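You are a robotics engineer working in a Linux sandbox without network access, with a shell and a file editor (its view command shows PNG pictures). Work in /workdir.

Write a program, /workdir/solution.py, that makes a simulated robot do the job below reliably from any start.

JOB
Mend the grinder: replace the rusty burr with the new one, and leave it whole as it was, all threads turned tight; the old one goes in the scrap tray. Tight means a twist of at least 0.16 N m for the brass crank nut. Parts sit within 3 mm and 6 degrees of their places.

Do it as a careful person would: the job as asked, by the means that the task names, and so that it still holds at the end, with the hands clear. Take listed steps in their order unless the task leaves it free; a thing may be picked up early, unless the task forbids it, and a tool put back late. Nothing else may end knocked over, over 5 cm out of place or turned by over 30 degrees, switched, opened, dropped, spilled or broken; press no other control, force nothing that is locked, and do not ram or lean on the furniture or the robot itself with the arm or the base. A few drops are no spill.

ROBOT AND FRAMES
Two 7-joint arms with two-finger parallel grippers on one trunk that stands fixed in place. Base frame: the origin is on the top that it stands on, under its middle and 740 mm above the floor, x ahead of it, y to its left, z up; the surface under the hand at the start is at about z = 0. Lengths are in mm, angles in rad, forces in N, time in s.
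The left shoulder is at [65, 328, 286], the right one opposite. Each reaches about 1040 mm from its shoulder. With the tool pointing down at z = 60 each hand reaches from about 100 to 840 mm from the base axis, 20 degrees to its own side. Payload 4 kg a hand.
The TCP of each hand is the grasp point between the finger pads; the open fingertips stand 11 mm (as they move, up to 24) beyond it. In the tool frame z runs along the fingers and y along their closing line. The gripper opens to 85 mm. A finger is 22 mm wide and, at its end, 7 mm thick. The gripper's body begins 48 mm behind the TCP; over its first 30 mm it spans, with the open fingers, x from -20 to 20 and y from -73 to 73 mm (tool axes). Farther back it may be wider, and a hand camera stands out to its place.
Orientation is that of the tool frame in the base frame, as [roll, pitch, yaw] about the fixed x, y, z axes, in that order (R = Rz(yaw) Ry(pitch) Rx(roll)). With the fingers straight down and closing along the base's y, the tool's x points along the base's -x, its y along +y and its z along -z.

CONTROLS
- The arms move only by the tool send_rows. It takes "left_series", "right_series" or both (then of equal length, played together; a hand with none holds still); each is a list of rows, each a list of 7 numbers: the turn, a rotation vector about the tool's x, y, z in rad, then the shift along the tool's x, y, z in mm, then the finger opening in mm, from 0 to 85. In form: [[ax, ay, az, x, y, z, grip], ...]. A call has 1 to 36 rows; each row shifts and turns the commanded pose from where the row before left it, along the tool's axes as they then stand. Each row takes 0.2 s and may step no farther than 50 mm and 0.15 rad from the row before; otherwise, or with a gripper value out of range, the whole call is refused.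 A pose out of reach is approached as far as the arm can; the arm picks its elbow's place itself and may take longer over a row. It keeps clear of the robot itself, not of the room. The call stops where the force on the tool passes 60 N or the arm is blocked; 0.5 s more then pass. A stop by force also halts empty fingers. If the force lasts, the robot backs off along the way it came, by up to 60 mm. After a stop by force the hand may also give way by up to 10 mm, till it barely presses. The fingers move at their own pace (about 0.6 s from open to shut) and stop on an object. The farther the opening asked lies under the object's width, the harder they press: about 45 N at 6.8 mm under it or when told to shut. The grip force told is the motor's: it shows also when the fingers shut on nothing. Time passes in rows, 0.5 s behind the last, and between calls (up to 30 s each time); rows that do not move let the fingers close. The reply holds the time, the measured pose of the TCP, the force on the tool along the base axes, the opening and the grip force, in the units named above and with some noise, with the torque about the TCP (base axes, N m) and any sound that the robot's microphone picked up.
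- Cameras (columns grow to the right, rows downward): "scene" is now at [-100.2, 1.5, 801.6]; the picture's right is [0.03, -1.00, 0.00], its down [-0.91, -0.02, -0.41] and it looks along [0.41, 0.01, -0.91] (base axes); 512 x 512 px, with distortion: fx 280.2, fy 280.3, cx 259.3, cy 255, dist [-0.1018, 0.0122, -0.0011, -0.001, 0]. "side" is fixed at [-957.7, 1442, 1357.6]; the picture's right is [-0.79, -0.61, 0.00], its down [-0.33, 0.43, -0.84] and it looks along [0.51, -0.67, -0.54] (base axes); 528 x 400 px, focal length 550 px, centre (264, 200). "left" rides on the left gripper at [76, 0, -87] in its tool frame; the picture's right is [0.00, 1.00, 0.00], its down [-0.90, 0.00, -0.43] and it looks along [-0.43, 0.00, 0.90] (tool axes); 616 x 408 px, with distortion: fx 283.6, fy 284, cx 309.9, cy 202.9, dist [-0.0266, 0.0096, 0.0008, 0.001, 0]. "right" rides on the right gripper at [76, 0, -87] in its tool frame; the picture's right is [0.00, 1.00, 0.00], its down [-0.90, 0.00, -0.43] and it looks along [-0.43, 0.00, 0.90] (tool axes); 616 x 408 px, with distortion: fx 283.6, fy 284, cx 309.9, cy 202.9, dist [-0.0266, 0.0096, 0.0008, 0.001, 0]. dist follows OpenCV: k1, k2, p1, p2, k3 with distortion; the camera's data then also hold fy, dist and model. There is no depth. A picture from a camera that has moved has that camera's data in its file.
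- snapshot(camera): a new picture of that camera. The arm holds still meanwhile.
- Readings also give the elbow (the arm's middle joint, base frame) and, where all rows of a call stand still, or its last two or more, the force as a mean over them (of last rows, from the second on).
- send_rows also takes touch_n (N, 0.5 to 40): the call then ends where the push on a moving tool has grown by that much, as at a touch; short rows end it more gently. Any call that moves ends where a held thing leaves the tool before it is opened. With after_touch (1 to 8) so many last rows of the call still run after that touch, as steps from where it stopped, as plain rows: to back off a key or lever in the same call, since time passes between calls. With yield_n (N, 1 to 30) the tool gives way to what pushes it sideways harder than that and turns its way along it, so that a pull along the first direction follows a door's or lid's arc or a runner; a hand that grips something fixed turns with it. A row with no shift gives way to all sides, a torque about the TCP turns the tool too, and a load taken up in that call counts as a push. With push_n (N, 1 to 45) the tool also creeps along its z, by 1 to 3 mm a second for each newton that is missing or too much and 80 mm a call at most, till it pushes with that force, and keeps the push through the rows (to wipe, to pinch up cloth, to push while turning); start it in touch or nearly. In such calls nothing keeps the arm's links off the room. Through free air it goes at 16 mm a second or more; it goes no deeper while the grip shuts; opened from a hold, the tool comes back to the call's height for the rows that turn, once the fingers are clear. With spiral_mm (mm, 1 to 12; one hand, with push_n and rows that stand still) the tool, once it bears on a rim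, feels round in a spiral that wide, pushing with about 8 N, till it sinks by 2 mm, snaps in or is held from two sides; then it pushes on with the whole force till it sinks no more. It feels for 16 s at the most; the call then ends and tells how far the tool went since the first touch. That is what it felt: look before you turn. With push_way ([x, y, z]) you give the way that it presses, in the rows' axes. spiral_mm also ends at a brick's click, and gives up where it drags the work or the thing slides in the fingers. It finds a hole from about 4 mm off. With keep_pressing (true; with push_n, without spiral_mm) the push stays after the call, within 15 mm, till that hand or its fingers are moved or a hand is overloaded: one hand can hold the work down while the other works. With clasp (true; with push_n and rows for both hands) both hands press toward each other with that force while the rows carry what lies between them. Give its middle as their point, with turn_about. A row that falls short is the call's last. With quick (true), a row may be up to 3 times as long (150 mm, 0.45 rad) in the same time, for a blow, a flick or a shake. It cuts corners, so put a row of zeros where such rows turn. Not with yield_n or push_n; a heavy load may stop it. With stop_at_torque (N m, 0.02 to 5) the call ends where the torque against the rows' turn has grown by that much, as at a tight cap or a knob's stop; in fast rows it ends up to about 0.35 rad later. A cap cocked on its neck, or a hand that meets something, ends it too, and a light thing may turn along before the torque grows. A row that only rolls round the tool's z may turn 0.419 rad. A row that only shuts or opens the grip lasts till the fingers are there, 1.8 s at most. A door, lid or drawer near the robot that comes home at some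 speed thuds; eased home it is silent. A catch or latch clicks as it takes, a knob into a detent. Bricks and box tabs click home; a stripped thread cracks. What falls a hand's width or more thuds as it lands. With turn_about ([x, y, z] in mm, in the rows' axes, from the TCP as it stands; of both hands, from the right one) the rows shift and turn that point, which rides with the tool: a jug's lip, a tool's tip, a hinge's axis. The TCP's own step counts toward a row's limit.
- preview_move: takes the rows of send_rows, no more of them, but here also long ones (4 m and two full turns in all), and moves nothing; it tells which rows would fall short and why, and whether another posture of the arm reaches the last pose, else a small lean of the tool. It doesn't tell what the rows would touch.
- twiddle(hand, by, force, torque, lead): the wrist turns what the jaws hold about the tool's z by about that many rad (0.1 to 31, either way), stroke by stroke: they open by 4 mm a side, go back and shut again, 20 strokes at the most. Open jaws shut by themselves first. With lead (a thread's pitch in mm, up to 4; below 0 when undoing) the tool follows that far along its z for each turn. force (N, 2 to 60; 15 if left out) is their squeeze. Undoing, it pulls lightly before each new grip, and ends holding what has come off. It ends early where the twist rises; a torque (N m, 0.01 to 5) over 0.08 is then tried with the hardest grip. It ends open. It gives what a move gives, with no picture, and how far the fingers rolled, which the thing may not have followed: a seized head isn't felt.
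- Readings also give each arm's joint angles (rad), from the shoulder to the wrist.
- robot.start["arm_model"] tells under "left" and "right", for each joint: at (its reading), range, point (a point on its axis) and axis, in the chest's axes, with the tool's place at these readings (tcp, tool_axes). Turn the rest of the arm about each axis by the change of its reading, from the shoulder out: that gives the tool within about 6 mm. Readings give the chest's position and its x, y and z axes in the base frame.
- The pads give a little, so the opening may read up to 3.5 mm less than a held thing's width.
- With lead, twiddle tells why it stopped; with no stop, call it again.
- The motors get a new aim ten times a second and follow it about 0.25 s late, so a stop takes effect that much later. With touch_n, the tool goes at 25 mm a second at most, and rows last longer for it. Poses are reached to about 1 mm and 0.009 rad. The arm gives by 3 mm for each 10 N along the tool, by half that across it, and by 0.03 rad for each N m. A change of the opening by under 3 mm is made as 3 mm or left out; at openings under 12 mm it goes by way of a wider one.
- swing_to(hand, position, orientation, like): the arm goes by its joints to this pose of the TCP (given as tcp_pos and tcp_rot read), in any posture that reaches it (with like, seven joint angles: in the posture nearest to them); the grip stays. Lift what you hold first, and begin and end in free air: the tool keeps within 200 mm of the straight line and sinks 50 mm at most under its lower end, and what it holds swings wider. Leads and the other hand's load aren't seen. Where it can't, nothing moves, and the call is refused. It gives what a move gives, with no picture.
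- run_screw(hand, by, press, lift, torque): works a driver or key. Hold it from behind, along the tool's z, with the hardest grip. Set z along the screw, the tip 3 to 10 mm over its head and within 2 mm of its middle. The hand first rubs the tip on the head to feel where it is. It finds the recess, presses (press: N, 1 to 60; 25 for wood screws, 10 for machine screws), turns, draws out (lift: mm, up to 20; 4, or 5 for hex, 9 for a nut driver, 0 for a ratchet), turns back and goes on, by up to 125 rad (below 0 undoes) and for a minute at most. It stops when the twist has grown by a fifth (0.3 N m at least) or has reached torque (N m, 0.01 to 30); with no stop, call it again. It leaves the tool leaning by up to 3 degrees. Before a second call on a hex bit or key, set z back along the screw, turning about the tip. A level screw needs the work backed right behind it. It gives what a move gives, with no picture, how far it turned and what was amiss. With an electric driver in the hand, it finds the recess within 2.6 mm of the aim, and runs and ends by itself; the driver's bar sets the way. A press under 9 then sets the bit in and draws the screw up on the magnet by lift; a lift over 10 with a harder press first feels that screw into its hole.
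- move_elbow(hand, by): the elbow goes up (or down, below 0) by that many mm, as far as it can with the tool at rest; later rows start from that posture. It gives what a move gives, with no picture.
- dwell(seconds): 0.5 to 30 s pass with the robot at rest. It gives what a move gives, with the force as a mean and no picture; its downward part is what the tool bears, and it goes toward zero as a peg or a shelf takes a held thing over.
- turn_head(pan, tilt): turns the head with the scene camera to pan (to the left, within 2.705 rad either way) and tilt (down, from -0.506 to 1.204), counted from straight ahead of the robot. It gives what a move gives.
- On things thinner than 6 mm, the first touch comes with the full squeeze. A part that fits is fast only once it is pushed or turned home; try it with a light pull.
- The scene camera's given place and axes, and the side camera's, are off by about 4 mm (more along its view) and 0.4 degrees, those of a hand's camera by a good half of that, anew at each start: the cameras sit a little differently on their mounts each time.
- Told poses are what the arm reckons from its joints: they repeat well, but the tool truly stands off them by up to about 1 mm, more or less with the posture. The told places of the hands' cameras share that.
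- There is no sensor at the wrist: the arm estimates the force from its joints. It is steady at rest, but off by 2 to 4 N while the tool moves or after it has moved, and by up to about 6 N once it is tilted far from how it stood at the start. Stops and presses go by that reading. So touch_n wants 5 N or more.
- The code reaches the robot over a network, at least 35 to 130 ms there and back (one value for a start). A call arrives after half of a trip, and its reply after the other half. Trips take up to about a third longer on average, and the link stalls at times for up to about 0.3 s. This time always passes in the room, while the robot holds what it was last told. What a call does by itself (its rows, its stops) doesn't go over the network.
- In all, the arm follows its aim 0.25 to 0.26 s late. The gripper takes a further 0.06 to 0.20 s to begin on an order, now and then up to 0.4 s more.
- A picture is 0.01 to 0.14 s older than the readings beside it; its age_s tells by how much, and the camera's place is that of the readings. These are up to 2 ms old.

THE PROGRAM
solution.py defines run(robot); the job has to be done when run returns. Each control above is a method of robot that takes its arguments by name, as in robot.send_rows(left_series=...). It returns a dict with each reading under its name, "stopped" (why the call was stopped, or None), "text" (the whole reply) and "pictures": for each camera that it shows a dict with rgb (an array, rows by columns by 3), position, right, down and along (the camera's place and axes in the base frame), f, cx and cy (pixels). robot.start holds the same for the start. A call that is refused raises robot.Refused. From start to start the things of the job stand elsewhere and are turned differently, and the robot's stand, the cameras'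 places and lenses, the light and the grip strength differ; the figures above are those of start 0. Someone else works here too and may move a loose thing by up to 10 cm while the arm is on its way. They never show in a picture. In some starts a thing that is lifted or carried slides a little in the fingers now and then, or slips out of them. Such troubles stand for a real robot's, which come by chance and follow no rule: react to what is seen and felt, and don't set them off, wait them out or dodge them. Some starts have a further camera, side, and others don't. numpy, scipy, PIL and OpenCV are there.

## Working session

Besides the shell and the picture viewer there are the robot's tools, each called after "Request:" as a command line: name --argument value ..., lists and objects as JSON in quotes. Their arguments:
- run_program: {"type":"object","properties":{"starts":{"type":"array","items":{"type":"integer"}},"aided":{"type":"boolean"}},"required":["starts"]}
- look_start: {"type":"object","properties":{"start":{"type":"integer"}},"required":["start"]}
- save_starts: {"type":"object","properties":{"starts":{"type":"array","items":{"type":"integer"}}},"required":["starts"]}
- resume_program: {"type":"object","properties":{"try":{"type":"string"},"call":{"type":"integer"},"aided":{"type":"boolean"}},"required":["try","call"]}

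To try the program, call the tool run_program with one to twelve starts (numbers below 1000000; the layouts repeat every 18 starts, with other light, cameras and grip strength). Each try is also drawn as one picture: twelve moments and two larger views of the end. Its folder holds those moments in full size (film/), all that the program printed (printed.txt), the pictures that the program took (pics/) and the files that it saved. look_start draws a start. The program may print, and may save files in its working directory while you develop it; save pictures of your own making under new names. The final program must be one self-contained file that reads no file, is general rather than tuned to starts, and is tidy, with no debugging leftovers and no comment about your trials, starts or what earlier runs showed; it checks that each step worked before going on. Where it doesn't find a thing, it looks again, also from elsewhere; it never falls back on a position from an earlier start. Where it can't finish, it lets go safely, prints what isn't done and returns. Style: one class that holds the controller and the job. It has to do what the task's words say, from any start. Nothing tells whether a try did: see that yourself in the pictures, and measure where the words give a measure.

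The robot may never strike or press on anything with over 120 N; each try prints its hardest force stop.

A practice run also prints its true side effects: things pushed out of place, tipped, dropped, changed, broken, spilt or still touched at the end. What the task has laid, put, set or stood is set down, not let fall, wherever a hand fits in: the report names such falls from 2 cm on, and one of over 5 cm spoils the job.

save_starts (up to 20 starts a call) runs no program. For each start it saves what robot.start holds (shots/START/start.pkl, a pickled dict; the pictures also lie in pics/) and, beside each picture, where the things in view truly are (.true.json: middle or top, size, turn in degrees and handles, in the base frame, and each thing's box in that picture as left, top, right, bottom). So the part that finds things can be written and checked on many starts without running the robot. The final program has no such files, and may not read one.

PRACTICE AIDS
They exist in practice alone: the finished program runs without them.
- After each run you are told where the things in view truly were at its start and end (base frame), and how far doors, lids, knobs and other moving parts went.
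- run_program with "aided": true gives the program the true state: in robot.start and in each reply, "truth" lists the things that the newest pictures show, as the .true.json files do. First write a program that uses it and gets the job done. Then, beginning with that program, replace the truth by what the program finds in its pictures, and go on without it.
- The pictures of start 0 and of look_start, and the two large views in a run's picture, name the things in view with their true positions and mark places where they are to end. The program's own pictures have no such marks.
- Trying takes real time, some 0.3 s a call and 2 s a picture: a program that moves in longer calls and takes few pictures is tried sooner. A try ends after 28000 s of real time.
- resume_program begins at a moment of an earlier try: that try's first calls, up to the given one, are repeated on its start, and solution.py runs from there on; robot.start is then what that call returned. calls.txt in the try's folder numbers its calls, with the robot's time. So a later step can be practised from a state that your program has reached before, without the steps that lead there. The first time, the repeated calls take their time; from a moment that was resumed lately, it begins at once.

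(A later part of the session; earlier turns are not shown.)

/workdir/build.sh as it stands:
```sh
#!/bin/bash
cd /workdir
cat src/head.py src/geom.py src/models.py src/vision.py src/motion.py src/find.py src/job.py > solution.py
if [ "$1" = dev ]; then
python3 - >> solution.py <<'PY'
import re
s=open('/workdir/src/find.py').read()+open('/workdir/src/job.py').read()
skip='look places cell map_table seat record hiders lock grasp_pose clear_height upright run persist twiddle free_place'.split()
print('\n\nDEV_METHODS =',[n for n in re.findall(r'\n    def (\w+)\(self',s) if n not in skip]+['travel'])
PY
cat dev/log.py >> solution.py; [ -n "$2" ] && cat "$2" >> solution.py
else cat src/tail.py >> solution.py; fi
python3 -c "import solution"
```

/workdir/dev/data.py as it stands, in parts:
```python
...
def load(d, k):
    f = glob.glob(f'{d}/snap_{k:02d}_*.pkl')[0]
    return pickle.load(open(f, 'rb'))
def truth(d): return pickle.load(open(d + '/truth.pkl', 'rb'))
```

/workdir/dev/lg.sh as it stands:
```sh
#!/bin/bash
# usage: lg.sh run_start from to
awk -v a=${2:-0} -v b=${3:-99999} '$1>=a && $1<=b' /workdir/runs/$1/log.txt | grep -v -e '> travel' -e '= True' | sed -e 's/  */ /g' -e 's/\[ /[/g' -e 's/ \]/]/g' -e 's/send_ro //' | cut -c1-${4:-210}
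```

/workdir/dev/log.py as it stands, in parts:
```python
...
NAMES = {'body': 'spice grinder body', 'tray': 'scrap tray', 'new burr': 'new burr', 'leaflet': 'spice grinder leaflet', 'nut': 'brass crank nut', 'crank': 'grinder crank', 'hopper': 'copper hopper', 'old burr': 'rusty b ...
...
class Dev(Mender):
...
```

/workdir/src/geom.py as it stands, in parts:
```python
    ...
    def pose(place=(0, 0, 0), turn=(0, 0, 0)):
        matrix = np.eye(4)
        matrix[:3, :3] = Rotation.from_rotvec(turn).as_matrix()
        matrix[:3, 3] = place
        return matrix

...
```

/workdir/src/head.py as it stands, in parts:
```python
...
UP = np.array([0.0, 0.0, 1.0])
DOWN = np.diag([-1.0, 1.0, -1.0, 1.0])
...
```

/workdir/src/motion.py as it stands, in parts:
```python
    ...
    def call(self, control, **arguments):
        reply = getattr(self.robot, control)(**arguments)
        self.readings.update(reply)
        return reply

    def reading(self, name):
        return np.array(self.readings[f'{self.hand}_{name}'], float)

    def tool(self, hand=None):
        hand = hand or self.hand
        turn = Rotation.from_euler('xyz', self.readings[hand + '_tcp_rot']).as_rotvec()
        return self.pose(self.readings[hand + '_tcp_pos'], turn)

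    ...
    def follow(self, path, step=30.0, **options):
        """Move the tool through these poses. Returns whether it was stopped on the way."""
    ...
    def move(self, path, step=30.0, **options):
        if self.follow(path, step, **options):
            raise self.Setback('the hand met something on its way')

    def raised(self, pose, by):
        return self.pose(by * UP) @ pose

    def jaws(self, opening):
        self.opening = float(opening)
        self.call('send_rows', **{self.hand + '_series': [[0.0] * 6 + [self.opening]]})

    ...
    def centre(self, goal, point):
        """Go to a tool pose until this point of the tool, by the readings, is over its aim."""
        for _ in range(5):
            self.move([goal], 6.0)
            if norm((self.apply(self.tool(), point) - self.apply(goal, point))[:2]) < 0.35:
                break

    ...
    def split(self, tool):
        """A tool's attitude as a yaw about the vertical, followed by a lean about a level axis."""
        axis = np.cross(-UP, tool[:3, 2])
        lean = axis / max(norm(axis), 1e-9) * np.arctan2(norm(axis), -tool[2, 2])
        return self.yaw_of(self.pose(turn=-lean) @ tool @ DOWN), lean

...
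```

```bash
cd /workdir && dev/lg.sh 020_start15 20 9000 250 | grep -e twiddle -e '!!' -e mount -e 'out of' -e '> remove'| cut -c1-330; echo; dev/lg.sh 020_start0 20 9000 330 | grep -e twiddle -e '!!' -e mount -e 'out of' -e '> remove'
```

```text
 30.7 mount [-0.5 0. -2.5] [-2.2 -2.2 -0.9] crank 179.86269324070207 est-true [1.5 -1. -0.2] tilt 0 est-true [3.9 -0.8 2.8] tilt 4
 30.7 > remove nut
 112.0 !! MOVED brass crank nut [617.0, 143.0, 166.0] -> [617.0, 143.0, 168.0] -175.0 0
 112.0 #24 twiddle -15.707963267948966 -1.25 40 [616.6 142.9 185.4] w 43.9 F [0.1 -2. 0.3] q [0.7 0.8 0.8 1.2 -0.6 1.4 -2.9] ez 563 fingers rolled: -12.758; strokes: 6
 184.8 !! MOVED brass crank nut [617.0, 143.0, 168.0] -> [617.0, 143.0, 171.0] 175.0 0
 184.8 #27 twiddle -15.707963267948966 -1.25 40 [616.7 142.7 188.9] w 43.9 F [1.2 0. 0.1] q [0.6 0.8 0.7 1.1 -0.5 1.4 -2.8] ez 572 fingers rolled: -12.392; strokes: 5
 257.2 !! MOVED brass crank nut [617.0, 143.0, 171.0] -> [617.0, 143.0, 173.0] 175.0 0
 257.2 #29 twiddle -15.707963267948966 -1.25 40 [616.4 142.7 191.9] w 43.9 F [-0.2 -1.1 -0.4] q [0.6 0.8 0.6 1.2 -0.5 1.3 -2.8] ez 579 fingers rolled: -12.566; strokes: 5
 336.3 #31 twiddle -15.707963267948966 -1.25 40 [617. 142.6 193.3] w 43.9 F [0.8 -2.2 0.4] q [0.4 0.7 0.1 1.1 -0.1 1.3 -0.7] ez 594 fingers rolled: -7.4; strokes: 8; stopped: it turns too hard, or the strokes slip, at about 0.62 N m
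 389.8 #37 twiddle -15.707963267948966 -1.25 40 [616.9 142.6 193.9] w 44.9 F [-0.7 -1.5 -1.2] q [0.4 0.7 0.2 1.1 -0.2 1.3 -1.2] ez 593 fingers rolled: -2.967; strokes: 6; stopped: it turns too hard, or the strokes slip, at about 0.62 N m
 469.3 #43 twiddle -15.707963267948966 -1.25 40 [616.2 142.5 193.6] w 44.9 F [0.3 -0.4 0.9] q [0.4 0.7 0.1 1.1 -0.1 1.3 -0.7] ez 595 fingers rolled: -6.178; strokes: 9; stopped: it turns too hard, or the strokes slip, at about 0.61 N m
 473.2 !! RAISED Setback the nut does not come off
 475.6 > remove nut
 555.8 #58 twiddle -15.707963267948966 -1.25 40 [617.8 142.5 184.9] w 42.8 F [-0.7 0.2 -0.2] q [0.6 0.8 0.7 1.1 -0.5 1.3 -2.9] ez 573 fingers rolled: -12.584; strokes: 6
 621.5 #63 twiddle -15.707963267948966 -1.25 40 [617.5 142.6 186.4] w 42.8 F [1. -0.2 -0.2] q [0.6 0.8 0.6 1.2 -0.5 1.3 -2.8] ez 575 fingers rolled: -9.442; strokes: 5
 688.1 #69 twiddle -15.707963267948966 -1.25 40 [616.9 143. 187.3] w 42.8 F [-1.6 -1. 1.2] q [0.6 0.8 0.6 1.1 -0.5 1.3 -2.8] ez 575 fingers rolled: -9.442; strokes: 5
 751.6 #71 twiddle -15.707963267948966 -1.25 40 [617.3 142.6 188.3] w 43.9 F [0.2 0.5 0.6] q [0.6 0.8 0.6 1.1 -0.5 1.3 -2.8] ez 574 fingers rolled: -9.442; strokes: 5
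 818.2 #77 twiddle -15.707963267948966 -1.25 40 [617.5 142.6 189.4] w 43.9 F [-0.8 -0.7 0.5] q [0.6 0.8 0.6 1.2 -0.5 1.3 -2.8] ez 576 fingers rolled: -9.442; strokes: 5
 882.2 #80 twiddle -15.707963267948966 -1.25 40 [617.5 142.6 190.6] w 43.9 F [-0.7 -1.5 -0.7] q [0.6 0.8 0.6 1.1 -0.5 1.3 -2.8] ez 577 fingers rolled: -9.442; strokes: 5
 883.9 !! RAISED Setback the nut does not come off
 886.5 > remove nut
 970.6 #93 twiddle -15.707963267948966 -1.25 40 [616.9 142.6 185.3] w 43.6 F [-1.2 -0.9 -0.1] q [0.6 0.8 0.7 1.2 -0.5 1.3 -2.8] ez 575 fingers rolled: -12.584; strokes: 6
1037.2 #99 twiddle -15.707963267948966 -1.25 40 [617. 142.7 186.5] w 42.8 F [-0.1 -0.9 0.8] q [0.6 0.8 0.6 1.1 -0.5 1.3 -2.8] ez 574 fingers rolled: -9.442; strokes: 5
1101.6 #101 twiddle -15.707963267948966 -1.25 40 [617.2 142.9 188.1] w 43.9 F [0.5 -1.6 -0.9] q [0.6 0.8 0.6 1.1 -0.5 1.3 -2.8] ez 575 fingers rolled: -9.442; strokes: 5
1166.8 #106 twiddle -15.707963267948966 -1.25 40 [617.9 142.4 189.1] w 43.9 F [-0.2 -0.6 -1.1] q [0.6 0.8 0.6 1.1 -0.5 1.3 -2.8] ez 574 fingers rolled: -9.442; strokes: 5
1233.2 #112 twiddle -15.707963267948966 -1.25 40 [616.4 143. 190.7] w 43.9 F [-0.2 -1.3 -1.] q [0.6 0.8 0.6 1.1 -0.5 1.3 -2.8] ez 575 fingers rolled: -9.442; strokes: 5
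1279.0 !! MOVED brass crank nut [617.0, 143.0, 173.0] -> [617.0, 143.0, 180.0] 25.0 0
1279.0 #114 twiddle -15.707963267948966 -1.25 40 [614.3 144.2 197.4] w 29.2 F [-0.9 -1.8 -0.3] q [0.6 0.8 0.7 1.2 -0.5 1.3 -2.9] ez 581 fingers rolled: -6.301; strokes: 4; stopped: it has come off its thread and is still held
1304.4 > remove crank
1339.8 > remove hopper
1365.5 #159 13 [733.5 392.8 270.7] w 56.4 F [-0.9 -1.3 -1.3] q [-0.1 1.1 0. 0. -0. 2. 0.1] ez 460 est-true [2.2 -0.2 0.1] tilt 0 left hand out of reach, approached as far as the arm can: row 11 (row 11: joint 4 at its end (1 is at the shoulder); shor
1365.5 !! RAISED Setback the arm fell short of its aim
1366.3 > remove hopper
1367.5 #161 4 [734.3 396. 269.5] w 56.4 F [-1.8 -0.7 -0.1] q [-0.1 1.2 0. 0. -0. 2. 0.1] ez 456 est-true [2.1 -0. 0.9] tilt 1 left hand out of reach, approached as far as the arm can: row 2 (row 2: joint 4 at its end (1 is at the shoulder); short by 
1367.5 !! RAISED Setback the arm fell short of its aim
1368.3 > remove hopper
1369.6 #163 4 [734.8 398.8 269.4] w 56.4 F [-2.8 0.2 -0.4] q [-0.1 1.2 0. 0. -0. 2. 0.1] ez 457 est-true [1.7 -0.2 0.8] tilt 1 left hand out of reach, approached as far as the arm can: row 2 (row 2: joint 4 at its end (1 is at the shoulder); short by
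1369.6 !! RAISED Setback the arm fell short of its aim

 32.8 mount [1.4 -0.9 -4.] [-2.3 0.1 0.1] crank -89.84507465371806 est-true [0.6 -1.4 -0.4] tilt 0 est-true [0.5 0.9 2.6] tilt 4
 32.8 > remove nut
 59.4 !! RAISED Setback the nut does not stay in its place
 60.4 > remove nut
 139.2 !! MOVED brass crank nut [184.0, 84.0, 166.0] -> [184.0, 84.0, 168.0] -104.0 0
 139.2 #46 twiddle -15.707963267948966 -1.25 40 [183.5 83.9 185.5] w 43.9 F [0.1 -0.6 1.3] q [0.9 0.1 -0.2 2.2 0. 0.8 -2.7] ez 703 fingers rolled: -12.06; strokes: 6
 213.6 !! MOVED brass crank nut [184.0, 84.0, 168.0] -> [184.0, 84.0, 171.0] -104.0 0
 213.6 #52 twiddle -15.707963267948966 -1.25 40 [183.7 83.2 188.3] w 43.9 F [0.4 1.3 0.7] q [0.9 0.1 -0.3 2.2 0.1 0.9 -2.7] ez 703 fingers rolled: -12.566; strokes: 5
 289.1 !! MOVED brass crank nut [184.0, 84.0, 171.0] -> [184.0, 84.0, 173.0] -105.0 0
 289.1 #58 twiddle -15.707963267948966 -1.25 40 [183.6 84.1 191.2] w 43.9 F [0.7 0.6 -0.1] q [0.9 0.1 -0.3 2.2 0. 0.9 -2.7] ez 704 fingers rolled: -12.566; strokes: 5
 309.2 !! MOVED brass crank nut [184.0, 84.0, 173.0] -> [184.0, 84.0, 178.0] 75.0 0
 309.2 #60 twiddle -15.707963267948966 -1.25 40 [183.9 85.3 195.8] w 28.8 F [0.3 0.4 0.3] q [0.8 0.1 -0.3 2.2 0. 0.9 -2.7] ez 704 fingers rolled: -3.142; strokes: 2; stopped: it has come off its thread and is still held
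 333.2 > remove crank
 381.4 > remove hopper
 410.1 #111 16 [334.6 -176. 254.8] w 57.6 F [-1.1 -0.7 -0.1] q [0.8 0.8 -0.7 1. 0.5 1.5 -0.3] ez 589 est-true [-0. -2.4 -0.] tilt 0 left hand out of reach, approached as far as the arm can: row 12 (row 12: the arm would meet the other arm; short by 21.0 mm and 0.0 rad)
 410.1 !! RAISED Setback the arm fell short of its aim
 410.9 > remove hopper
 412.0 #113 6 [334.7 -175.7 255.2] w 57.6 F [-0.8 -0.8 0.] q [0.8 0.8 -0.7 1. 0.5 1.5 -0.3] ez 589 est-true [-0. -2.1 0.4] tilt 0 left hand out of reach, approached as far as the arm can: row 2 (row 2: the arm would meet the other arm; short by 27.0 mm and 0.0 rad)
 412.0 !! RAISED Setback the arm fell short of its aim
 412.8 > remove hopper
 414.0 #115 6 [334.7 -175.6 255.2] w 57.6 F [-0.9 -0.9 0.] q [0.8 0.8 -0.7 1. 0.5 1.5 -0.3] ez 589 est-true [-0. -2. 0.4] tilt 0 left hand out of reach, approached as far as the arm can: row 2 (row 2: the arm would meet the other arm; short by 27.0 mm and 0.0 rad)
 414.0 !! RAISED Setback the arm fell short of its aim
```

```bash
cd /workdir && ls runs/020_start15 | head -20 | tr '\n' ' '; grep '!!' runs/020_start1/log.txt | cut -c1-200; dev/lg.sh 020_start15 257 556 150 | grep -v -e PIC -e '> [a-z]' | cut -c1-200; sed -n 28,34p runs/020_start15/calls.txt | cut -c1-300
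```

```text
calls.txt film film.png log.txt pics printed.txt solution.py v_001.pkl v_002.pkl v_003.pkl v_004.pkl v_005.pkl v_006.pkl v_007.pkl v_008.pkl v_009.pkl v_010.pkl v_011.pkl v_012.pkl v_013.pkl  112.9     !! MOVED brass crank nut [476.0, -102.0, 166.0] -> [476.0, -102.0, 168.0] 46.0 0
 187.4     !! MOVED brass crank nut [476.0, -102.0, 168.0] -> [476.0, -102.0, 171.0] 46.0 0
 258.3     !! MOVED brass crank nut [476.0, -102.0, 171.0] -> [476.0, -103.0, 178.0] 45.0 0
 502.9      !! MOVED grinder crank [314.0, 189.0, 20.0] -> [347.0, 232.0, 20.0] 135.0 0
 530.9    !! MOVED grinder crank [512.0, -94.0, 164.0] -> [514.0, -94.0, 160.0] 13.0 8
 614.6    !! MOVED brass crank nut [476.0, -102.0, 173.0] -> [476.0, -102.0, 171.0] -165.0 0
 674.6    !! MOVED brass crank nut [476.0, -102.0, 171.0] -> [476.0, -102.0, 168.0] -165.0 0
 741.9    !! MOVED grinder crank [514.0, -94.0, 160.0] -> [514.0, -98.0, 161.0] 6.0 6
 741.9    !! MOVED brass crank nut [476.0, -102.0, 168.0] -> [476.0, -102.0, 166.0] -162.0 0
 257.2 !! MOVED brass crank nut [617.0, 143.0, 171.0] -> [617.0, 143.0, 173.0] 175.0 0
 257.2 #29 twiddle -15.707963267948966 -1.25 40 [616.4 142.7 191.9] w 43.9 F [-0.2 -1.1 -0.4] q [0.6 0.8 0.6 1.2 -0.5 1.3 -2.8] ez 579 fingers rolled:
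 258.0 #30 1 [618.9 142. 192.3] w 43.9 F [-0.8 0.5 -0.7] q [0.6 0.8 0.6 1.1 -0.5 1.3 -2.8] ez 575 
 336.3 #31 twiddle -15.707963267948966 -1.25 40 [617. 142.6 193.3] w 43.9 F [0.8 -2.2 0.4] q [0.4 0.7 0.1 1.1 -0.1 1.3 -0.7] ez 594 fingers rolled: -7
 337.1 #32 1 [618.6 142.6 193.8] w 43.9 F [0.7 -1.5 -0.1] q [0.4 0.8 0.1 1.1 -0.1 1.3 -0.7] ez 593 
 337.8 #33 1 [618.8 141.6 193.3] w 43.9 F [1.5 -1.2 -0.2] q [0.4 0.8 0.1 1.1 -0.1 1.3 -0.7] ez 591 
 338.6 #34 1 [618.7 141.6 193.3] w 43.9 F [1.5 -1.2 -0.2] q [0.4 0.8 0.1 1.1 -0.1 1.3 -0.7] ez 592 
 339.4 #35 1 [618.4 142.5 193.5] w 43.9 F [1.2 -1.3 -0.1] q [0.4 0.8 0.1 1.1 -0.1 1.3 -0.7] ez 593 
 340.2 #36 1 [618.5 142.5 193.5] w 43.9 F [1.2 -1.3 -0.1] q [0.4 0.8 0.1 1.1 -0.1 1.3 -0.7] ez 593 
 389.8 #37 twiddle -15.707963267948966 -1.25 40 [616.9 142.6 193.9] w 44.9 F [-0.7 -1.5 -1.2] q [0.4 0.7 0.2 1.1 -0.2 1.3 -1.2] ez 593 fingers rolled:
 390.5 #38 1 [618.1 141.8 194.1] w 44.9 F [0.2 -1.5 -0.9] q [0.4 0.8 0.2 1.1 -0.2 1.3 -1.2] ez 590 
 391.3 #39 1 [618. 141.7 194.1] w 44.9 F [0.1 -1.5 -1.] q [0.4 0.8 0.2 1.1 -0.2 1.3 -1.2] ez 590 
 392.1 #40 1 [618.9 141.2 194.3] w 44.9 F [-0.2 -1.6 -1.2] q [0.4 0.8 0.2 1.1 -0.2 1.3 -1.2] ez 590 
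 392.9 #41 1 [618.5 142.6 194.2] w 44.9 F [-0.7 -1.2 0.] q [0.4 0.7 0.2 1.1 -0.1 1.3 -1.2] ez 593 
 393.7 #42 1 [618.6 142.6 193.9] w 44.9 F [-0.6 -1.2 -0.2] q [0.4 0.8 0.2 1.1 -0.1 1.3 -1.2] ez 593 
 469.3 #43 twiddle -15.707963267948966 -1.25 40 [616.2 142.5 193.6] w 44.9 F [0.3 -0.4 0.9] q [0.4 0.7 0.1 1.1 -0.1 1.3 -0.7] ez 595 fingers rolled: -
 470.1 #44 1 [618.6 142.6 193.7] w 44.9 F [0. -0.3 1.5] q [0.4 0.8 0.1 1.1 -0.1 1.3 -0.7] ez 593 
 470.8 #45 1 [618.6 141.6 193.5] w 44.9 F [0. -0.9 1.2] q [0.4 0.8 0.1 1.1 -0.1 1.3 -0.7] ez 592 
 471.6 #46 1 [618.5 141.5 193.6] w 44.9 F [0. -0.9 1.1] q [0.4 0.8 0.1 1.1 -0.1 1.3 -0.7] ez 592 
 472.4 #47 1 [618.4 142.6 193.7] w 44.9 F [-0.2 -1. 1.1] q [0.4 0.8 0.1 1.1 -0.1 1.3 -0.7] ez 593 
 473.2 #48 1 [618.5 141.5 194.1] w 44.9 F [0.1 -1.3 0.9] q [0.4 0.8 0.1 1.1 -0.1 1.3 -0.7] ez 592 
 473.2 !! RAISED Setback the nut does not come off
 475.6 #49 6 15 [618.7 141.7 240.] w 44.9 F [-1.1 -1.5 -0.8] q [0.4 0.7 0.1 1. -0.1 1.4 -0.7] ez 600 
 476.6 #50 1 [618.8 142.1 239.3] w 50.1 F [-0.9 -0.5 -0.6] q [0.4 0.7 0.1 1. -0.1 1.4 -0.7] ez 600 
 478.8 #51 8 [618.8 142.5 239.1] w 50.1 F [-0.2 -0.7 0.] q [0.3 0.7 -0.1 1. 0.1 1.4 -0.] ez 599 
 480.1 #52 2 12 [618.9 142.3 224.6] w 50.1 F [-0.1 -1.2 2.8] q [0.3 0.7 -0.1 1. 0.1 1.4 -0.] ez 596 
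 480.1 refine body share 0.92 [619. 142.1 -0.4] tilt 0.0 est-true [2. -0.9 -0.4] tilt 0
 480.1 refine body share 0.97 [619. 142.1 -0.5] tilt 0.0 est-true [2. -0.9 -0.5] tilt 0
 481.2 #54 1 [619. 142.3 225.] w 50.1 F [-0.1 -1.2 2.8] q [0.3 0.7 -0.1 1. 0.1 1.4 -0.] ez 598 
 482.6 #55 3 8 [619.1 142.3 202.5] w 50.1 F [1.1 -1.5 1.5] q [0.3 0.8 -0.1 1.1 0.1 1.3 -0.] ez 592 
 483.4 #56 1 [619. 142.2 200.7] w 50.1 F [1.6 -2.2 1.1] q [0.3 0.8 -0.1 1.1 0.1 1.3 -0.] ez 593 
 485.2 #57 6 7 [619.5 141.9 182.8] w 50.1 F [0.2 0.1 0.6] q [0.3 0.8 -0.1 1.1 0.1 1.3 -0.] ez 589 
 555.8 #58 twiddle -15.707963267948966 -1.25 40 [617.8 142.5 184.9] w 42.8 F [-0.7 0.2 -0.2] q [0.6 0.8 0.7 1.1 -0.5 1.3 -2.9] ez 573 fingers rolled: 
28 185.5 s send_rows
29 257.2 s twiddle
30 258.0 s send_rows
31 336.3 s twiddle
32 337.1 s send_rows
33 337.8 s send_rows
34 338.6 s send_rows
```

View /workdir/runs/020_start15/film.png

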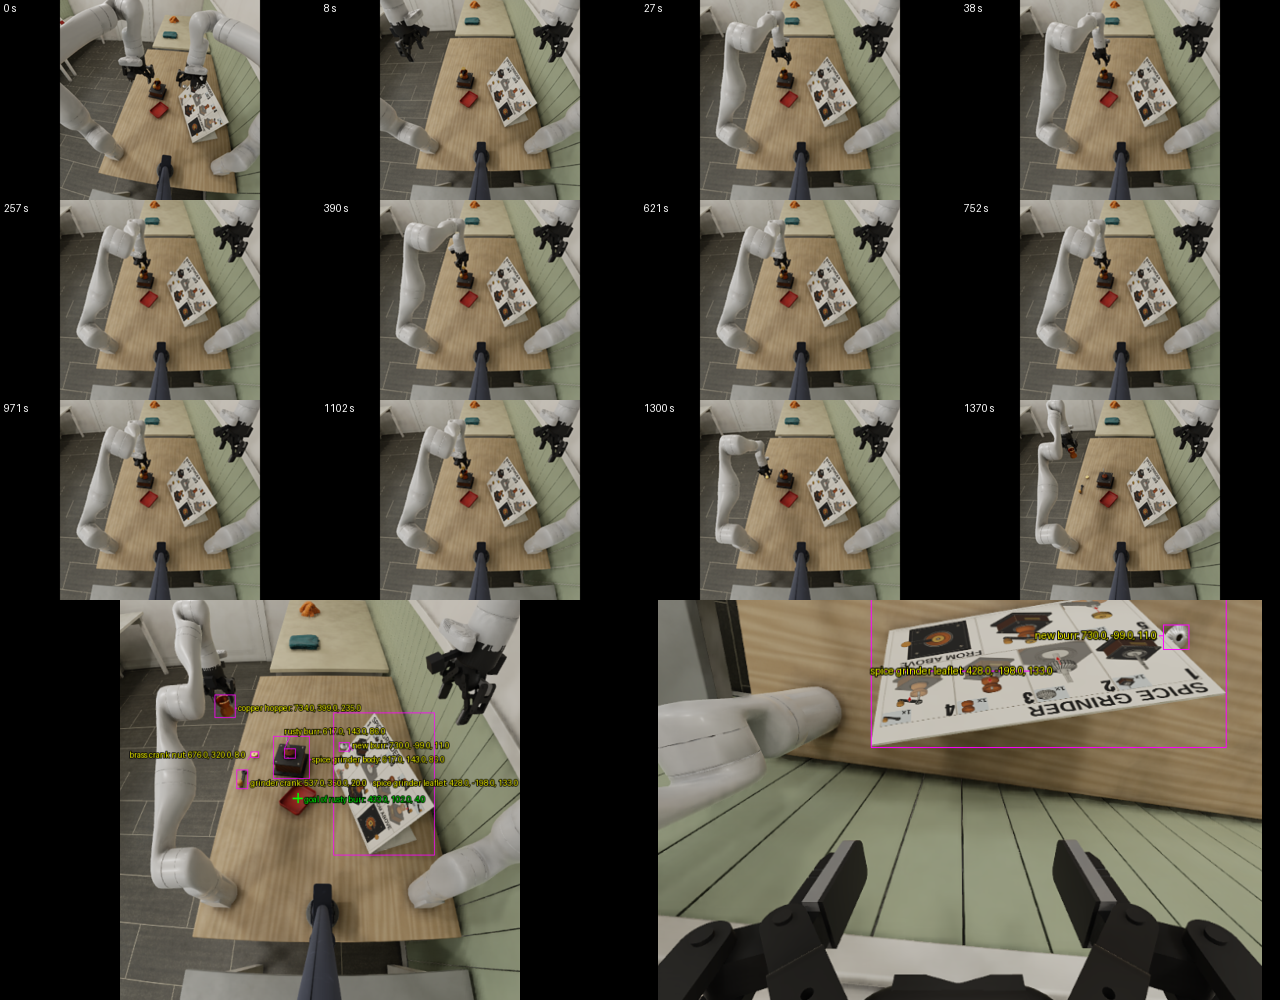

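```bash
cd /workdir && dev/lg.sh 020_start10 20 9000 250 | grep -e twiddle -e '!!' -e mount -e 'out of' -e '> remove' -e '> install'| cut -c1-250; dev/lg.sh 020_start10 500 640 175 | grep -v -e PIC -e '> [a-z]' | sed -e 's/ q \[[^]]*\] ez [0-9]*//' | cut -c1-130 | head -70
```

```text
 30.3 mount [0.4 1.1 -0.2] [-2.8 1.4 -0.1] crank -0.09738735992471494 est-true [-0.2 -0.9 -0.5] tilt 0 est-true [-2. -0.2 2.5] tilt 4
 30.3 > remove nut
 109.8 !! MOVED brass crank nut [694.0, -185.0, 166.0] -> [694.0, -185.0, 168.0] -15.0 0
 109.8 #24 twiddle -15.707963267948966 -1.25 40 [694.5 -185. 185.9] w 44.0 F [0.5 1.5 0.2] q [0.1 1. -0.5 0.7 0.4 1.5 2.8] ez 521 fingers rolled: -12.409; strokes: 6
 184.7 !! MOVED brass crank nut [694.0, -185.0, 168.0] -> [694.0, -185.0, 171.0] -15.0 0
 184.7 #30 twiddle -15.707963267948966 -1.25 40 [694.5 -185.3 188.3] w 44.0 F [-0.2 0.9 -1.3] q [0.1 1. -0.5 0.8 0.4 1.5 2.7] ez 523 fingers rolled: -12.566; strokes: 5
 256.6 !! MOVED brass crank nut [694.0, -185.0, 171.0] -> [694.0, -185.0, 173.0] -15.0 0
 256.6 #32 twiddle -15.707963267948966 -1.25 40 [694.4 -185.2 191.4] w 44.0 F [-1. 0.8 -0.1] q [0.1 1. -0.5 0.7 0.4 1.5 2.8] ez 520 fingers rolled: -12.566; strokes: 5
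 294.4 !! MOVED brass crank nut [694.0, -185.0, 173.0] -> [694.0, -186.0, 178.0] -15.0 0
 294.4 #35 twiddle -15.707963267948966 -1.25 40 [694.1 -185.7 197.2] w 28.8 F [-0.5 2.5 -1.] q [0.1 1. -0.5 0.7 0.4 1.5 2.7] ez 523 fingers rolled: -6.283; strokes: 3; stopped: it has come off its thread and is still held
 319.0 > remove crank
 361.9 > remove hopper
 404.4 > remove old burr
 451.7 > install new burr
 625.6 !! RAISED Setback the new burr does not go on
 627.5 > install new burr
 666.6 !! RAISED Setback the new burr is not in the fingers
 669.0 > install new burr
 692.1 #228 19 [137.7 -316.9 299.2] w 62.5 F [0.3 0.8 -0.2] q [-0.1 -0.6 -0.1 2.2 -0. 1.5 2.6] ez 633 right hand out of reach, approached as far as the arm can: row 15 (row 15: the arm would meet the robot's body; short by 19.0 mm and 0.07 rad)
 692.1 !! RAISED Setback the arm fell short of its aim
 500.7 #143 1 10 [687.3 -182.2 208.] w 42.5 F [0.2 1.2 -3.5] est-true [0.7 -0.5 3.5] tilt 0 
 501.5 #144 1 [687.4 -182.3 203.3] w 42.5 F [-1.3 0.8 -2.2] est-true [0.8 -0.6 3.8] tilt 0 
 502.2 #145 1 [687.5 -182.1 203.6] w 42.5 F [-1.2 0.6 -2.6] est-true [0.9 -0.4 3.1] tilt 0 
 506.6 #146 35 6 [687.3 -181.6 152.9] w 42.5 F [-0.2 1.6 -2.8] est-true [0.7 -0.9 3.4] tilt 0 stopped in row 19 (right hand): the 
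 511.0 #147 19 10 [687.2 -181.7 108.2] w 42.5 F [-0.3 -0.1 0.7] est-true [0.6 -1. 3.7] tilt 0 stopped in row 19 (right hand): the 
 516.6 #148 25 15 [686.5 -181.1 204.5] w 42.5 F [-1.1 1.5 -4.1] est-true [-0.1 -0.4 4.] tilt 0 
 517.4 #149 1 [687.1 -181.9 207.7] w 42.5 F [-1.6 1.3 -3.3] est-true [0.5 -0.2 4.2] tilt 0 
 517.4 refine new burr share 0.51 [693.6 -186.5 178.1] tilt 0.1 est-true [0.6 -0.6 3.1] tilt 0
 517.4 refine body share 1.00 [694.1 -186. -0.7] tilt 0.0 est-true [0.1 -1. -0.7] tilt 0
 517.4 refine body share 1.00 [694.1 -186. -0.6] tilt 0.0 est-true [0.1 -1. -0.6] tilt 0
 518.3 #151 1 10 [687.3 -181.1 208.7] w 42.5 F [-1.9 1.4 -4.5] est-true [0.8 -0.8 4.1] tilt 0 
 519.1 #152 1 [686.3 -180.2 203.6] w 42.5 F [-1. 1.2 -1.5] est-true [-0.1 -0.8 4.] tilt 0 
 519.9 #153 1 [686.6 -180.8 204.7] w 42.5 F [-0.6 -0.2 -3.6] est-true [0.1 -0.6 4.1] tilt 0 
 527.4 #154 36 6 [687.5 -182. 108.5] w 42.5 F [-0.2 2.2 -1.6] est-true [-0. -0.8 3.9] tilt 0 stopped in row 35 (right hand): the f
 529.0 #155 4 10 [688. -181.9 108.2] w 42.5 F [-0.7 -0.1 -2.4] est-true [0.6 -1.6 3.6] tilt 0 stopped in row 4 (right hand): the f
 534.6 #156 25 15 [687.8 -181.5 204.3] w 42.5 F [-0.4 1.8 -4.2] est-true [0.4 -1.2 3.7] tilt 0 
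 535.3 #157 1 10 [687.9 -181.6 208.6] w 42.5 F [-1.5 -0.4 -3.8] est-true [0.5 -1.3 4.] tilt 0 
 536.1 #158 1 [687.9 -182.7 203.1] w 42.5 F [-1.1 0.8 -2.2] est-true [0.5 -1.4 3.5] tilt 0 
 536.9 #159 1 [688. -181.4 204.1] w 42.5 F [-1. 0.2 -2.8] est-true [0.6 -1.1 3.5] tilt 0 
 537.6 #160 1 [688.1 -181.5 203.9] w 42.5 F [-0.7 0.3 -2.8] est-true [0.7 -1.2 3.3] tilt 0 
 545.1 #161 35 6 [687.6 -181.3 108.1] w 42.5 F [-1.3 -0.1 1.6] est-true [0.2 -1. 3.5] tilt 0 stopped in row 35 (right hand): the f
 546.5 #162 4 10 [687.5 -181.3 108.1] w 42.5 F [-1.2 0.5 2.3] est-true [0.1 -0.9 3.5] tilt 0 stopped in row 4 (right hand): the fo
 552.1 #163 25 15 [687.2 -181. 204.3] w 42.5 F [-0.1 1.2 -4.9] est-true [-0.2 -0.6 3.7] tilt 0 
 552.8 #164 1 [687.5 -181.2 208.8] w 42.5 F [-0.3 1.1 -5.] est-true [0.1 -0.8 3.2] tilt 0 
 552.8 refine new burr share 0.58 [693.6 -185.6 179.] tilt 0.3 est-true [-0.3 -0.7 3.] tilt 0
 552.8 refine body share 1.00 [693.8 -186. -0.8] tilt 0.0 est-true [-0.2 -1. -0.8] tilt 0
 552.8 refine body share 1.00 [693.8 -186. -0.9] tilt 0.0 est-true [-0.2 -1. -0.9] tilt 0
 553.9 #166 1 10 [687.3 -181.7 207.6] w 42.5 F [-0.6 0.2 -3.] est-true [0.4 -1.4 2.9] tilt 0 
 554.7 #167 1 [686.9 -182.9 203.5] w 42.5 F [0.1 0.6 -4.1] est-true [0. -1.6 3.8] tilt 1 
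 555.5 #168 1 [687. -181.5 204.5] w 42.5 F [-0.2 -0.5 -3.4] est-true [0.1 -1.1 3.8] tilt 0 
 556.2 #169 1 [687.3 -182. 204.] w 42.5 F [-0.3 0.6 -3.] est-true [-0.4 -0.5 3.3] tilt 0 
 563.9 #170 36 6 [688. -182.3 108.2] w 42.5 F [-0.5 1. -0.2] est-true [0.3 -0.8 3.5] tilt 0 stopped in row 35 (right hand): the fo
 565.3 #171 4 10 [688. -182.3 108.1] w 42.5 F [-1.4 -0.1 0.4] est-true [0.2 -0.9 3.4] tilt 0 stopped in row 4 (right hand): the fo
 570.8 #172 25 15 [688.7 -182.6 204.3] w 42.5 F [-1.2 1.9 -3.9] est-true [-0.1 -1.2 3.6] tilt 0 
 571.6 #173 1 10 [688.3 -180.5 208.2] w 42.5 F [0.3 0.5 -3.2] est-true [-0.5 -1.1 3.5] tilt 0 
 572.4 #174 1 [687.5 -180.7 203.8] w 42.5 F [-0.7 0.8 -2.6] est-true [-0.5 -1.4 3.] tilt 1 
 573.1 #175 1 [687.7 -181. 203.7] w 42.5 F [-0.1 0.3 -4.1] est-true [-0.1 -0.5 3.] tilt 0 
 573.9 #176 1 [687.7 -180.8 203.2] w 42.5 F [-0.2 1.1 -3.] est-true [-0.1 -1.5 3.5] tilt 0 
 574.6 #177 1 [687.8 -180.9 203.6] w 42.5 F [-0.2 1.3 -3.] est-true [-0. -0.6 3.9] tilt 0 
 575.4 #178 1 [688.6 -180.9 204.5] w 42.5 F [-1.5 0.8 -3.3] est-true [-0.2 -1.4 3.8] tilt 0 
 578.2 #179 36 6 [689. -180.5 178.1] w 42.5 F [-0.6 1.8 -2.4] est-true [0.2 -1. 3.4] tilt 0 stopped in row 11 (right hand): the fo
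 584.0 #180 27 10 [687.7 -181.1 108.2] w 42.5 F [-2.3 -0.9 -0.8] est-true [-0.1 -0.7 3.5] tilt 0 stopped in row 26 (right hand): t
 589.6 #181 25 15 [688.6 -179.8 204.1] w 42.5 F [-0.6 0.6 -5.3] est-true [-0.3 -1.4 3.3] tilt 1 
 590.4 #182 1 [687.7 -180.3 208.7] w 42.5 F [-0.2 0.9 -2.8] est-true [-0.2 -0.9 2.9] tilt 1 
 590.4 refine new burr share 0.54 [693.8 -184.6 178.8] tilt 0.6 est-true [-0.1 -0.6 2.8] tilt 1
 590.4 refine body share 1.00 [693.6 -185.8 -0.9] tilt 0.0 est-true [-0.4 -0.8 -0.9] tilt 0
 590.4 refine body share 1.00 [693.7 -185.8 -0.8] tilt 0.0 est-true [-0.3 -0.8 -0.8] tilt 0
 591.3 #184 1 10 [685.8 -179.9 208.6] w 42.5 F [0.3 0.5 -3.9] est-true [0.2 -0.4 2.8] tilt 0 
 592.4 #185 1 [686.1 -180.7 204.] w 42.5 F [-0.9 0.5 -3.1] est-true [-0.5 -1.1 3.2] tilt 0 
 596.0 #186 35 6 [687. -181.4 163.6] w 42.5 F [4.6 1.8 -5.2] est-true [0.5 -0.8 2.8] tilt 1 stopped in row 15 (right hand): the fo
 601.3 #187 22 10 [686.8 -181.2 107.9] w 42.5 F [1.6 -1.2 -0.8] est-true [0.3 -0.6 3.1] tilt 0 stopped in row 22 (right hand): the
 606.9 #188 25 15 [685.6 -180.8 205.6] w 42.5 F [-0.8 -0.5 -4.] est-true [0. -1.2 3.8] tilt 0 
 607.6 #189 1 10 [687.8 -181.6 209.5] w 42.5 F [-1.1 1.4 -2.4] est-true [0. -0.8 3.5] tilt 1 
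 608.4 #190 1 [687.8 -182.5 203.8] w 42.5 F [-0.1 -0.1 -2.3] est-true [0.2 -0.9 2.9] tilt 0 
 609.2 #191 1 [687.9 -182.5 204.3] w 42.5 F [0. -0.2 -2.1] est-true [-0.7 -0.9 3.4] tilt 0 
 609.9 #192 1 [689.2 -182.2 203.7] w 42.5 F [-1.1 0.4 -2.6] est-true [-0.4 -0.6 2.8] tilt 0 
 610.7 #193 1 [689.1 -181.7 204.] w 42.5 F [-0.4 0.1 -2.4] est-true [-0.5 -1.1 3.1] tilt 0 
 611.6 #194 1 [688.2 -181.4 204.4] w 42.5 F [-0.6 0.6 -2.8] est-true [-0.4 -0.8 3.5] tilt 0 
 614.5 #195 36 6 [688.1 -182.1 175.9] w 42.5 F [-1. 1.6 -3.] est-true [-0.6 -0.5 3.] tilt 2 stopped in row 12 (right hand): the fo
 620.2 #196 26 10 [688.4 -181.8 109.3] w 42.5 F [-2.9 1.5 -2.5] est-true [-0.3 -1. 2.4] tilt 0 stopped in row 25 (right hand): the
 625.6 #197 24 15 [689.8 -183.5 205.2] w 42.5 F [-1.5 2.3 -3.2] est-true [0.2 -0.8 3.3] tilt 0 
 625.6 !! RAISED Setback the new burr does not go on
 627.5 #198 5 15 [689.7 -183.4 239.6] w 42.5 F [0. 0.7 -4.2] est-true [0.1 -0.7 2.7] tilt 0 
 628.8 #199 3 [687.1 -181.5 240.3] w 42.5 F [1.1 0.3 -4.] est-true [0.5 -0.8 3.4] tilt 0 
 630.3 #200 3 12 [687.2 -181.7 215.3] w 42.5 F [-1.4 1.6 -4.4] est-true [0.6 -1. 3.4] tilt 0 
 630.3 refine body share 1.00 [693.7 -186.2 -0.8] tilt 0.0 est-true [-0.3 -1.2 -0.8] tilt 0
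 630.3 refine body share 1.00 [693.7 -186.2 -0.7] tilt 0.0 est-true [-0.3 -1.2 -0.7] tilt 0
 631.2 #202 1 [687.4 -181.8 215.1] w 42.5 F [-0.7 2. -4.2] est-true [0.8 -1.1 3.2] tilt 0 
 631.2 refine new burr share 0.61 [693.4 -186. 185.1] tilt 0.3 est-true [0.4 -1.1 3.1] tilt 0
 631.2 refine body share 1.00 [693.7 -186.1 -0.8] tilt 0.0 est-true [-0.3 -1.1 -0.8] tilt 0
```

```bash
cd /workdir && dev/lg.sh 020_start0 32 50 175 | cut -c1-170 | head -40; dev/lg.sh 020_start0 405 411 175
```

```text
 32.8 #14 16 [185.4 85. 231.1] w 85.1 F [-0.6 -1. 0.7] q [0.8 0. -0.3 2.1 0. 1. -1.9] ez 705 
 32.8 #15 PIC 6
 32.8 > locate body
 32.8 refine body share 0.92 [182.4 82.4 -3.6] tilt 0.0 est-true [-1.6 -1.6 -3.6] tilt 0
 32.8 refine body share 0.95 [182.3 82.4 -3.6] tilt 0.0 est-true [-1.7 -1.6 -3.6] tilt 0
 32.8 refine crank share 0.82 [184.7 81.9 144.7] tilt 4.2 est-true [1.1 -1.1 0.] tilt 4
 32.8 mount [1.4 -0.9 -4.] [-2.3 0.1 0.1] crank -89.84507465371806 est-true [0.6 -1.4 -0.4] tilt 0 est-true [0.5 0.9 2.6] tilt 4
 32.8 > remove nut
 32.8 > take nut
 32.8 > approach nut
 34.6 #16 1 [185.4 85. 231.] w 50.4 F [-0.6 -0.9 0.7] q [0.8 0. -0.3 2.1 0. 1. -1.9] ez 705 
 38.4 #17 16 [185. 83. 231.] w 50.4 F [0.3 0.1 0.2] q [0.7 0. -0.4 2.1 0. 1. -0.1] ez 706 
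 39.3 #18 1 12 [184.4 82.7 225.2] w 50.4 F [0.2 0.1 1.3] q [0.7 0. -0.4 2.1 0. 1. -0.1] ez 706 
 39.3 > find body
 39.3 #19 PIC 7
 39.3 > locate body
 39.3 refine body share 0.87 [184.8 82.5 -0.4] tilt 0.0 est-true [0.8 -1.5 -0.4] tilt 0
 39.3 refine body share 0.96 [184.8 82.5 -0.5] tilt 0.0 est-true [0.8 -1.5 -0.5] tilt 0
 39.3 spot body score 0.14 [190.8 82.2 0.] est-true [6.8 -1.8 0.] tilt 0
 39.3 = False
 39.3 > search body
 39.3 > overlook
 41.0 #20 4 [185. 82.7 270.] w 50.4 F [0.2 -1.1 0.1] q [0.7 -0. -0.4 2. -0. 1.2 -0.] ez 707 
 41.0 #21 PIC 8
 41.0 > locate body inf
 41.0 refine body share 0.90 [184.9 82.6 -0.5] tilt 0.0 est-true [0.9 -1.4 -0.5] tilt 0
 41.0 refine body share 0.97 [184.9 82.6 -0.7] tilt 0.0 est-true [0.9 -1.4 -0.7] tilt 0
 41.0 spot body score 0.19 [190.8 80.5 0.] est-true [6.8 -3.5 0.] tilt 0
 41.0 refine body share 0.90 [185. 82.6 -0.3] tilt 0.0 est-true [1. -1.4 -0.3] tilt 0
 41.0 refine body share 0.97 [185. 82.6 -0.5] tilt 0.0 est-true [1. -1.4 -0.5] tilt 0
 41.0 = False
 43.1 #22 3 [184.8 82.8 269.8] w 50.4 F [0.9 -1.7 0.] q [0.7 -0. -0.4 2. -0. 1.2 -0.] ez 706 
 45.5 #23 5 12 [184.2 82.5 224.9] w 50.4 F [-0.1 0.4 0.9] q [0.7 0. -0.4 2.1 0. 1. -0.1] ez 706 
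 45.5 > find body
 45.5 #24 PIC 9
 45.5 > locate body
 45.5 refine body share 0.88 [184.8 82.6 -0.5] tilt 0.0 est-true [0.8 -1.4 -0.5] tilt 0
 45.5 refine body share 0.98 [184.8 82.6 -0.5] tilt 0.0 est-true [0.8 -1.4 -0.5] tilt 0
 45.5 spot body score 0.15 [190.8 82.2 0.] est-true [6.8 -1.8 0.] tilt 0
 45.5 = False
 406.7 #109 23 12 [184.7 83.3 254.5] w 57.6 F [0.4 -1. -0.4] q [0.2 0. -0.9 2. 0. 1.1 -0.1] ez 707 est-true [0.7 -1.9 -1.] tilt 0 
 406.7 #110 PIC 22
 406.7 > measure_hold
 406.7 refine hopper share 0.67 [185. 82.9 187.7] tilt 0.1 est-true [1. -2. -0.3] tilt 0
 406.7 > put_aside
 410.1 #111 16 [334.6 -176. 254.8] w 57.6 F [-1.1 -0.7 -0.1] q [0.8 0.8 -0.7 1. 0.5 1.5 -0.3] ez 589 est-true [-0. -2.4 -0.] tilt 0 left hand out of reach, approached as far a
 410.1 !! RAISED Setback the arm fell short of its aim
 410.1 > recover
 410.9 #112 1 15 [334.7 -175.7 255.3] w 57.6 F [-0.8 -0.7 0.1] q [0.8 0.8 -0.7 1. 0.5 1.5 -0.3] ez 589 est-true [-0. -2.1 -0.5] tilt 0 
 410.9 > remove hopper
 410.9 > put_aside
```

```bash
cd /workdir && dev/lg.sh 020_start10 470 501 175 | grep -v -e PIC -e '> [a-z]' | sed -e 's/ q \[[^]]*\] ez [0-9]*//' | cut -c1-130; cat > dev/res.py <<'E'


def restore(robot, folder, n):
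    import glob
    m = Dev(robot)
    st = pickle.load(open('/workdir/runs/%s/v_%03d.pkl' % (folder, n), 'rb'))[1]
    for k, v in st.items():
        if k not in ('tool', 'width'): setattr(m, k, v)
    if 'arm_model' not in robot.start:
        robot.start['arm_model'] = pickle.load(open('/workdir/shots/%d/start.pkl' % (int(folder.split('start')[1]) % 18), 'rb'))['arm_model']
    m.aim = m.tool(); m.opening = float(m.reading('gripper_width')) if not m.held else m.GRIPS[m.held].shut
    return m


def tr(m, *names):
    return ' | '.join('%s %s y%s t%s' % (n, m.truth[NAMES[n]]['centre'], m.truth[NAMES[n]]['yaw'], m.truth[NAMES[n]]['tilt']) for n in names)
E
cat > /tmp/x.py <<'E'
def run(robot):
    m = restore(robot, '020_start15', 7)
    def st(tag): print(tag, m.reading('tcp_pos'), np.round(m.reading('tcp_rot'),3).tolist(), 'w', m.reading('gripper_width'), 'F', m.reading('ft_force'), 'q7', m.reading('joint angles')[6], tr(m, 'nut', 'body'))
    m.jaws(50); st('start')
    yaw0 = m.split(m.aim)[0]
    c = m.at['body'][:2, 3]; print('est', c)
    for d in (0, -1.57, -3.14, -4.71):
        g = m.pose((*c, 191), (yaw0 + d) * UP) @ DOWN
        m.move([g]); m.centre(g, np.zeros(3)); st('open ')
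        m.jaws(27); m.call('dwell', seconds=1); st('shut ')
        m.jaws(50)
    g = m.pose((*c, 191), (yaw0 - 3.14) * UP) @ DOWN
    m.move([g]); m.jaws(20)
    for k in range(5):
        m.follow([m.raised(m.aim, 1.5)]); st('lift')
E
cat dev/res.py /tmp/x.py > /tmp/x2.py; ./build.sh dev /tmp/x2.py
```

```text
 470.6 #127 4 [531.4 -48.1 74.8] w 42.9 F [-1. 0.1 -3.8] est-true [-0.5 -0.7 0.3] tilt 0 
 470.6 refine new burr share 0.77 [530.4 -42.8 45.4] tilt 0.0 est-true [-0.6 -0.8 0.4] tilt 0
 476.4 #129 25 [688.8 -182.2 270.9] w 42.5 F [-1. 0.9 -2.9] est-true [-1.5 1.2 3.5] tilt 2 
 479.1 #130 6 12 [689.1 -183.8 215.6] w 42.5 F [-1.1 1. -2.9] est-true [-1.3 0.5 4.2] tilt 2 
 479.1 refine body share 0.99 [693.9 -185.9 -0.7] tilt 0.0 est-true [-0.1 -0.9 -0.7] tilt 0
 479.1 refine body share 0.99 [693.9 -185.9 -0.7] tilt 0.0 est-true [-0.1 -0.9 -0.7] tilt 0
 479.1 spot body score 0.31 [689.5 -181.6 0.] est-true [-4.5 3.4 0.] tilt 0
 479.1 refine body share 0.99 [693.9 -186. -0.3] tilt 0.0 est-true [-0.1 -1. -0.3] tilt 0
 479.1 refine body share 0.99 [693.9 -185.9 -0.5] tilt 0.0 est-true [-0.1 -0.9 -0.5] tilt 0
 480.4 #132 1 [689.2 -183.7 215.5] w 42.5 F [-0.3 1.2 -2.3] est-true [-1. 0.5 4.2] tilt 1 
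 480.4 refine new burr share 0.44 [695.7 -188.2 186.1] tilt 0.4 est-true [0.7 -1.1 4.1] tilt 1
 480.4 refine body share 1.00 [693.9 -186.2 -0.7] tilt 0.0 est-true [-0.1 -1.2 -0.7] tilt 0
 480.4 refine body share 1.00 [693.9 -186.2 -0.7] tilt 0.0 est-true [-0.1 -1.2 -0.7] tilt 0
 481.4 #134 1 10 [687. -181.5 208.4] w 42.5 F [-0.5 0.6 -1.4] est-true [0.5 -0.9 4.] tilt 1 
 482.2 #135 1 [687.8 -180.9 203.5] w 42.5 F [0. 0.4 -2.7] est-true [0.1 -1.2 4.] tilt 2 
 482.9 #136 1 [688. -182.3 203.8] w 42.5 F [-0.6 1. -2.9] est-true [0.3 -0.5 4.3] tilt 2 
 483.8 #137 1 [687. -181.4 203.8] w 42.5 F [0.4 1.3 -3.1] est-true [0.4 -0.8 4.4] tilt 2 
 484.5 #138 1 [687.1 -181.5 203.8] w 42.5 F [0.4 1.3 -3.3] est-true [0.5 -0.9 3.4] tilt 2 
 485.4 #139 1 [688.6 -182. 204.1] w 42.5 F [-0.7 0. -3.6] est-true [0.9 -0.4 3.6] tilt 2 
 492.9 #140 36 6 [688.2 -182.3 108.4] w 42.5 F [0.3 2.3 -2.6] est-true [0.5 -0.7 3.9] tilt 1 stopped in row 35 (right hand): the f
 494.4 #141 4 10 [688.2 -182.4 108.1] w 42.5 F [-1.4 1.6 -1.6] est-true [0.6 -0.7 3.6] tilt 0 stopped in row 4 (right hand): the f
 499.9 #142 25 15 [688.6 -182.8 204.6] w 42.5 F [-0.2 0.7 -3.6] est-true [-0. -1.1 4.1] tilt 0 
 500.7 #143 1 10 [687.3 -182.2 208.] w 42.5 F [0.2 1.2 -3.5] est-true [0.7 -0.5 3.5] tilt 0 
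```

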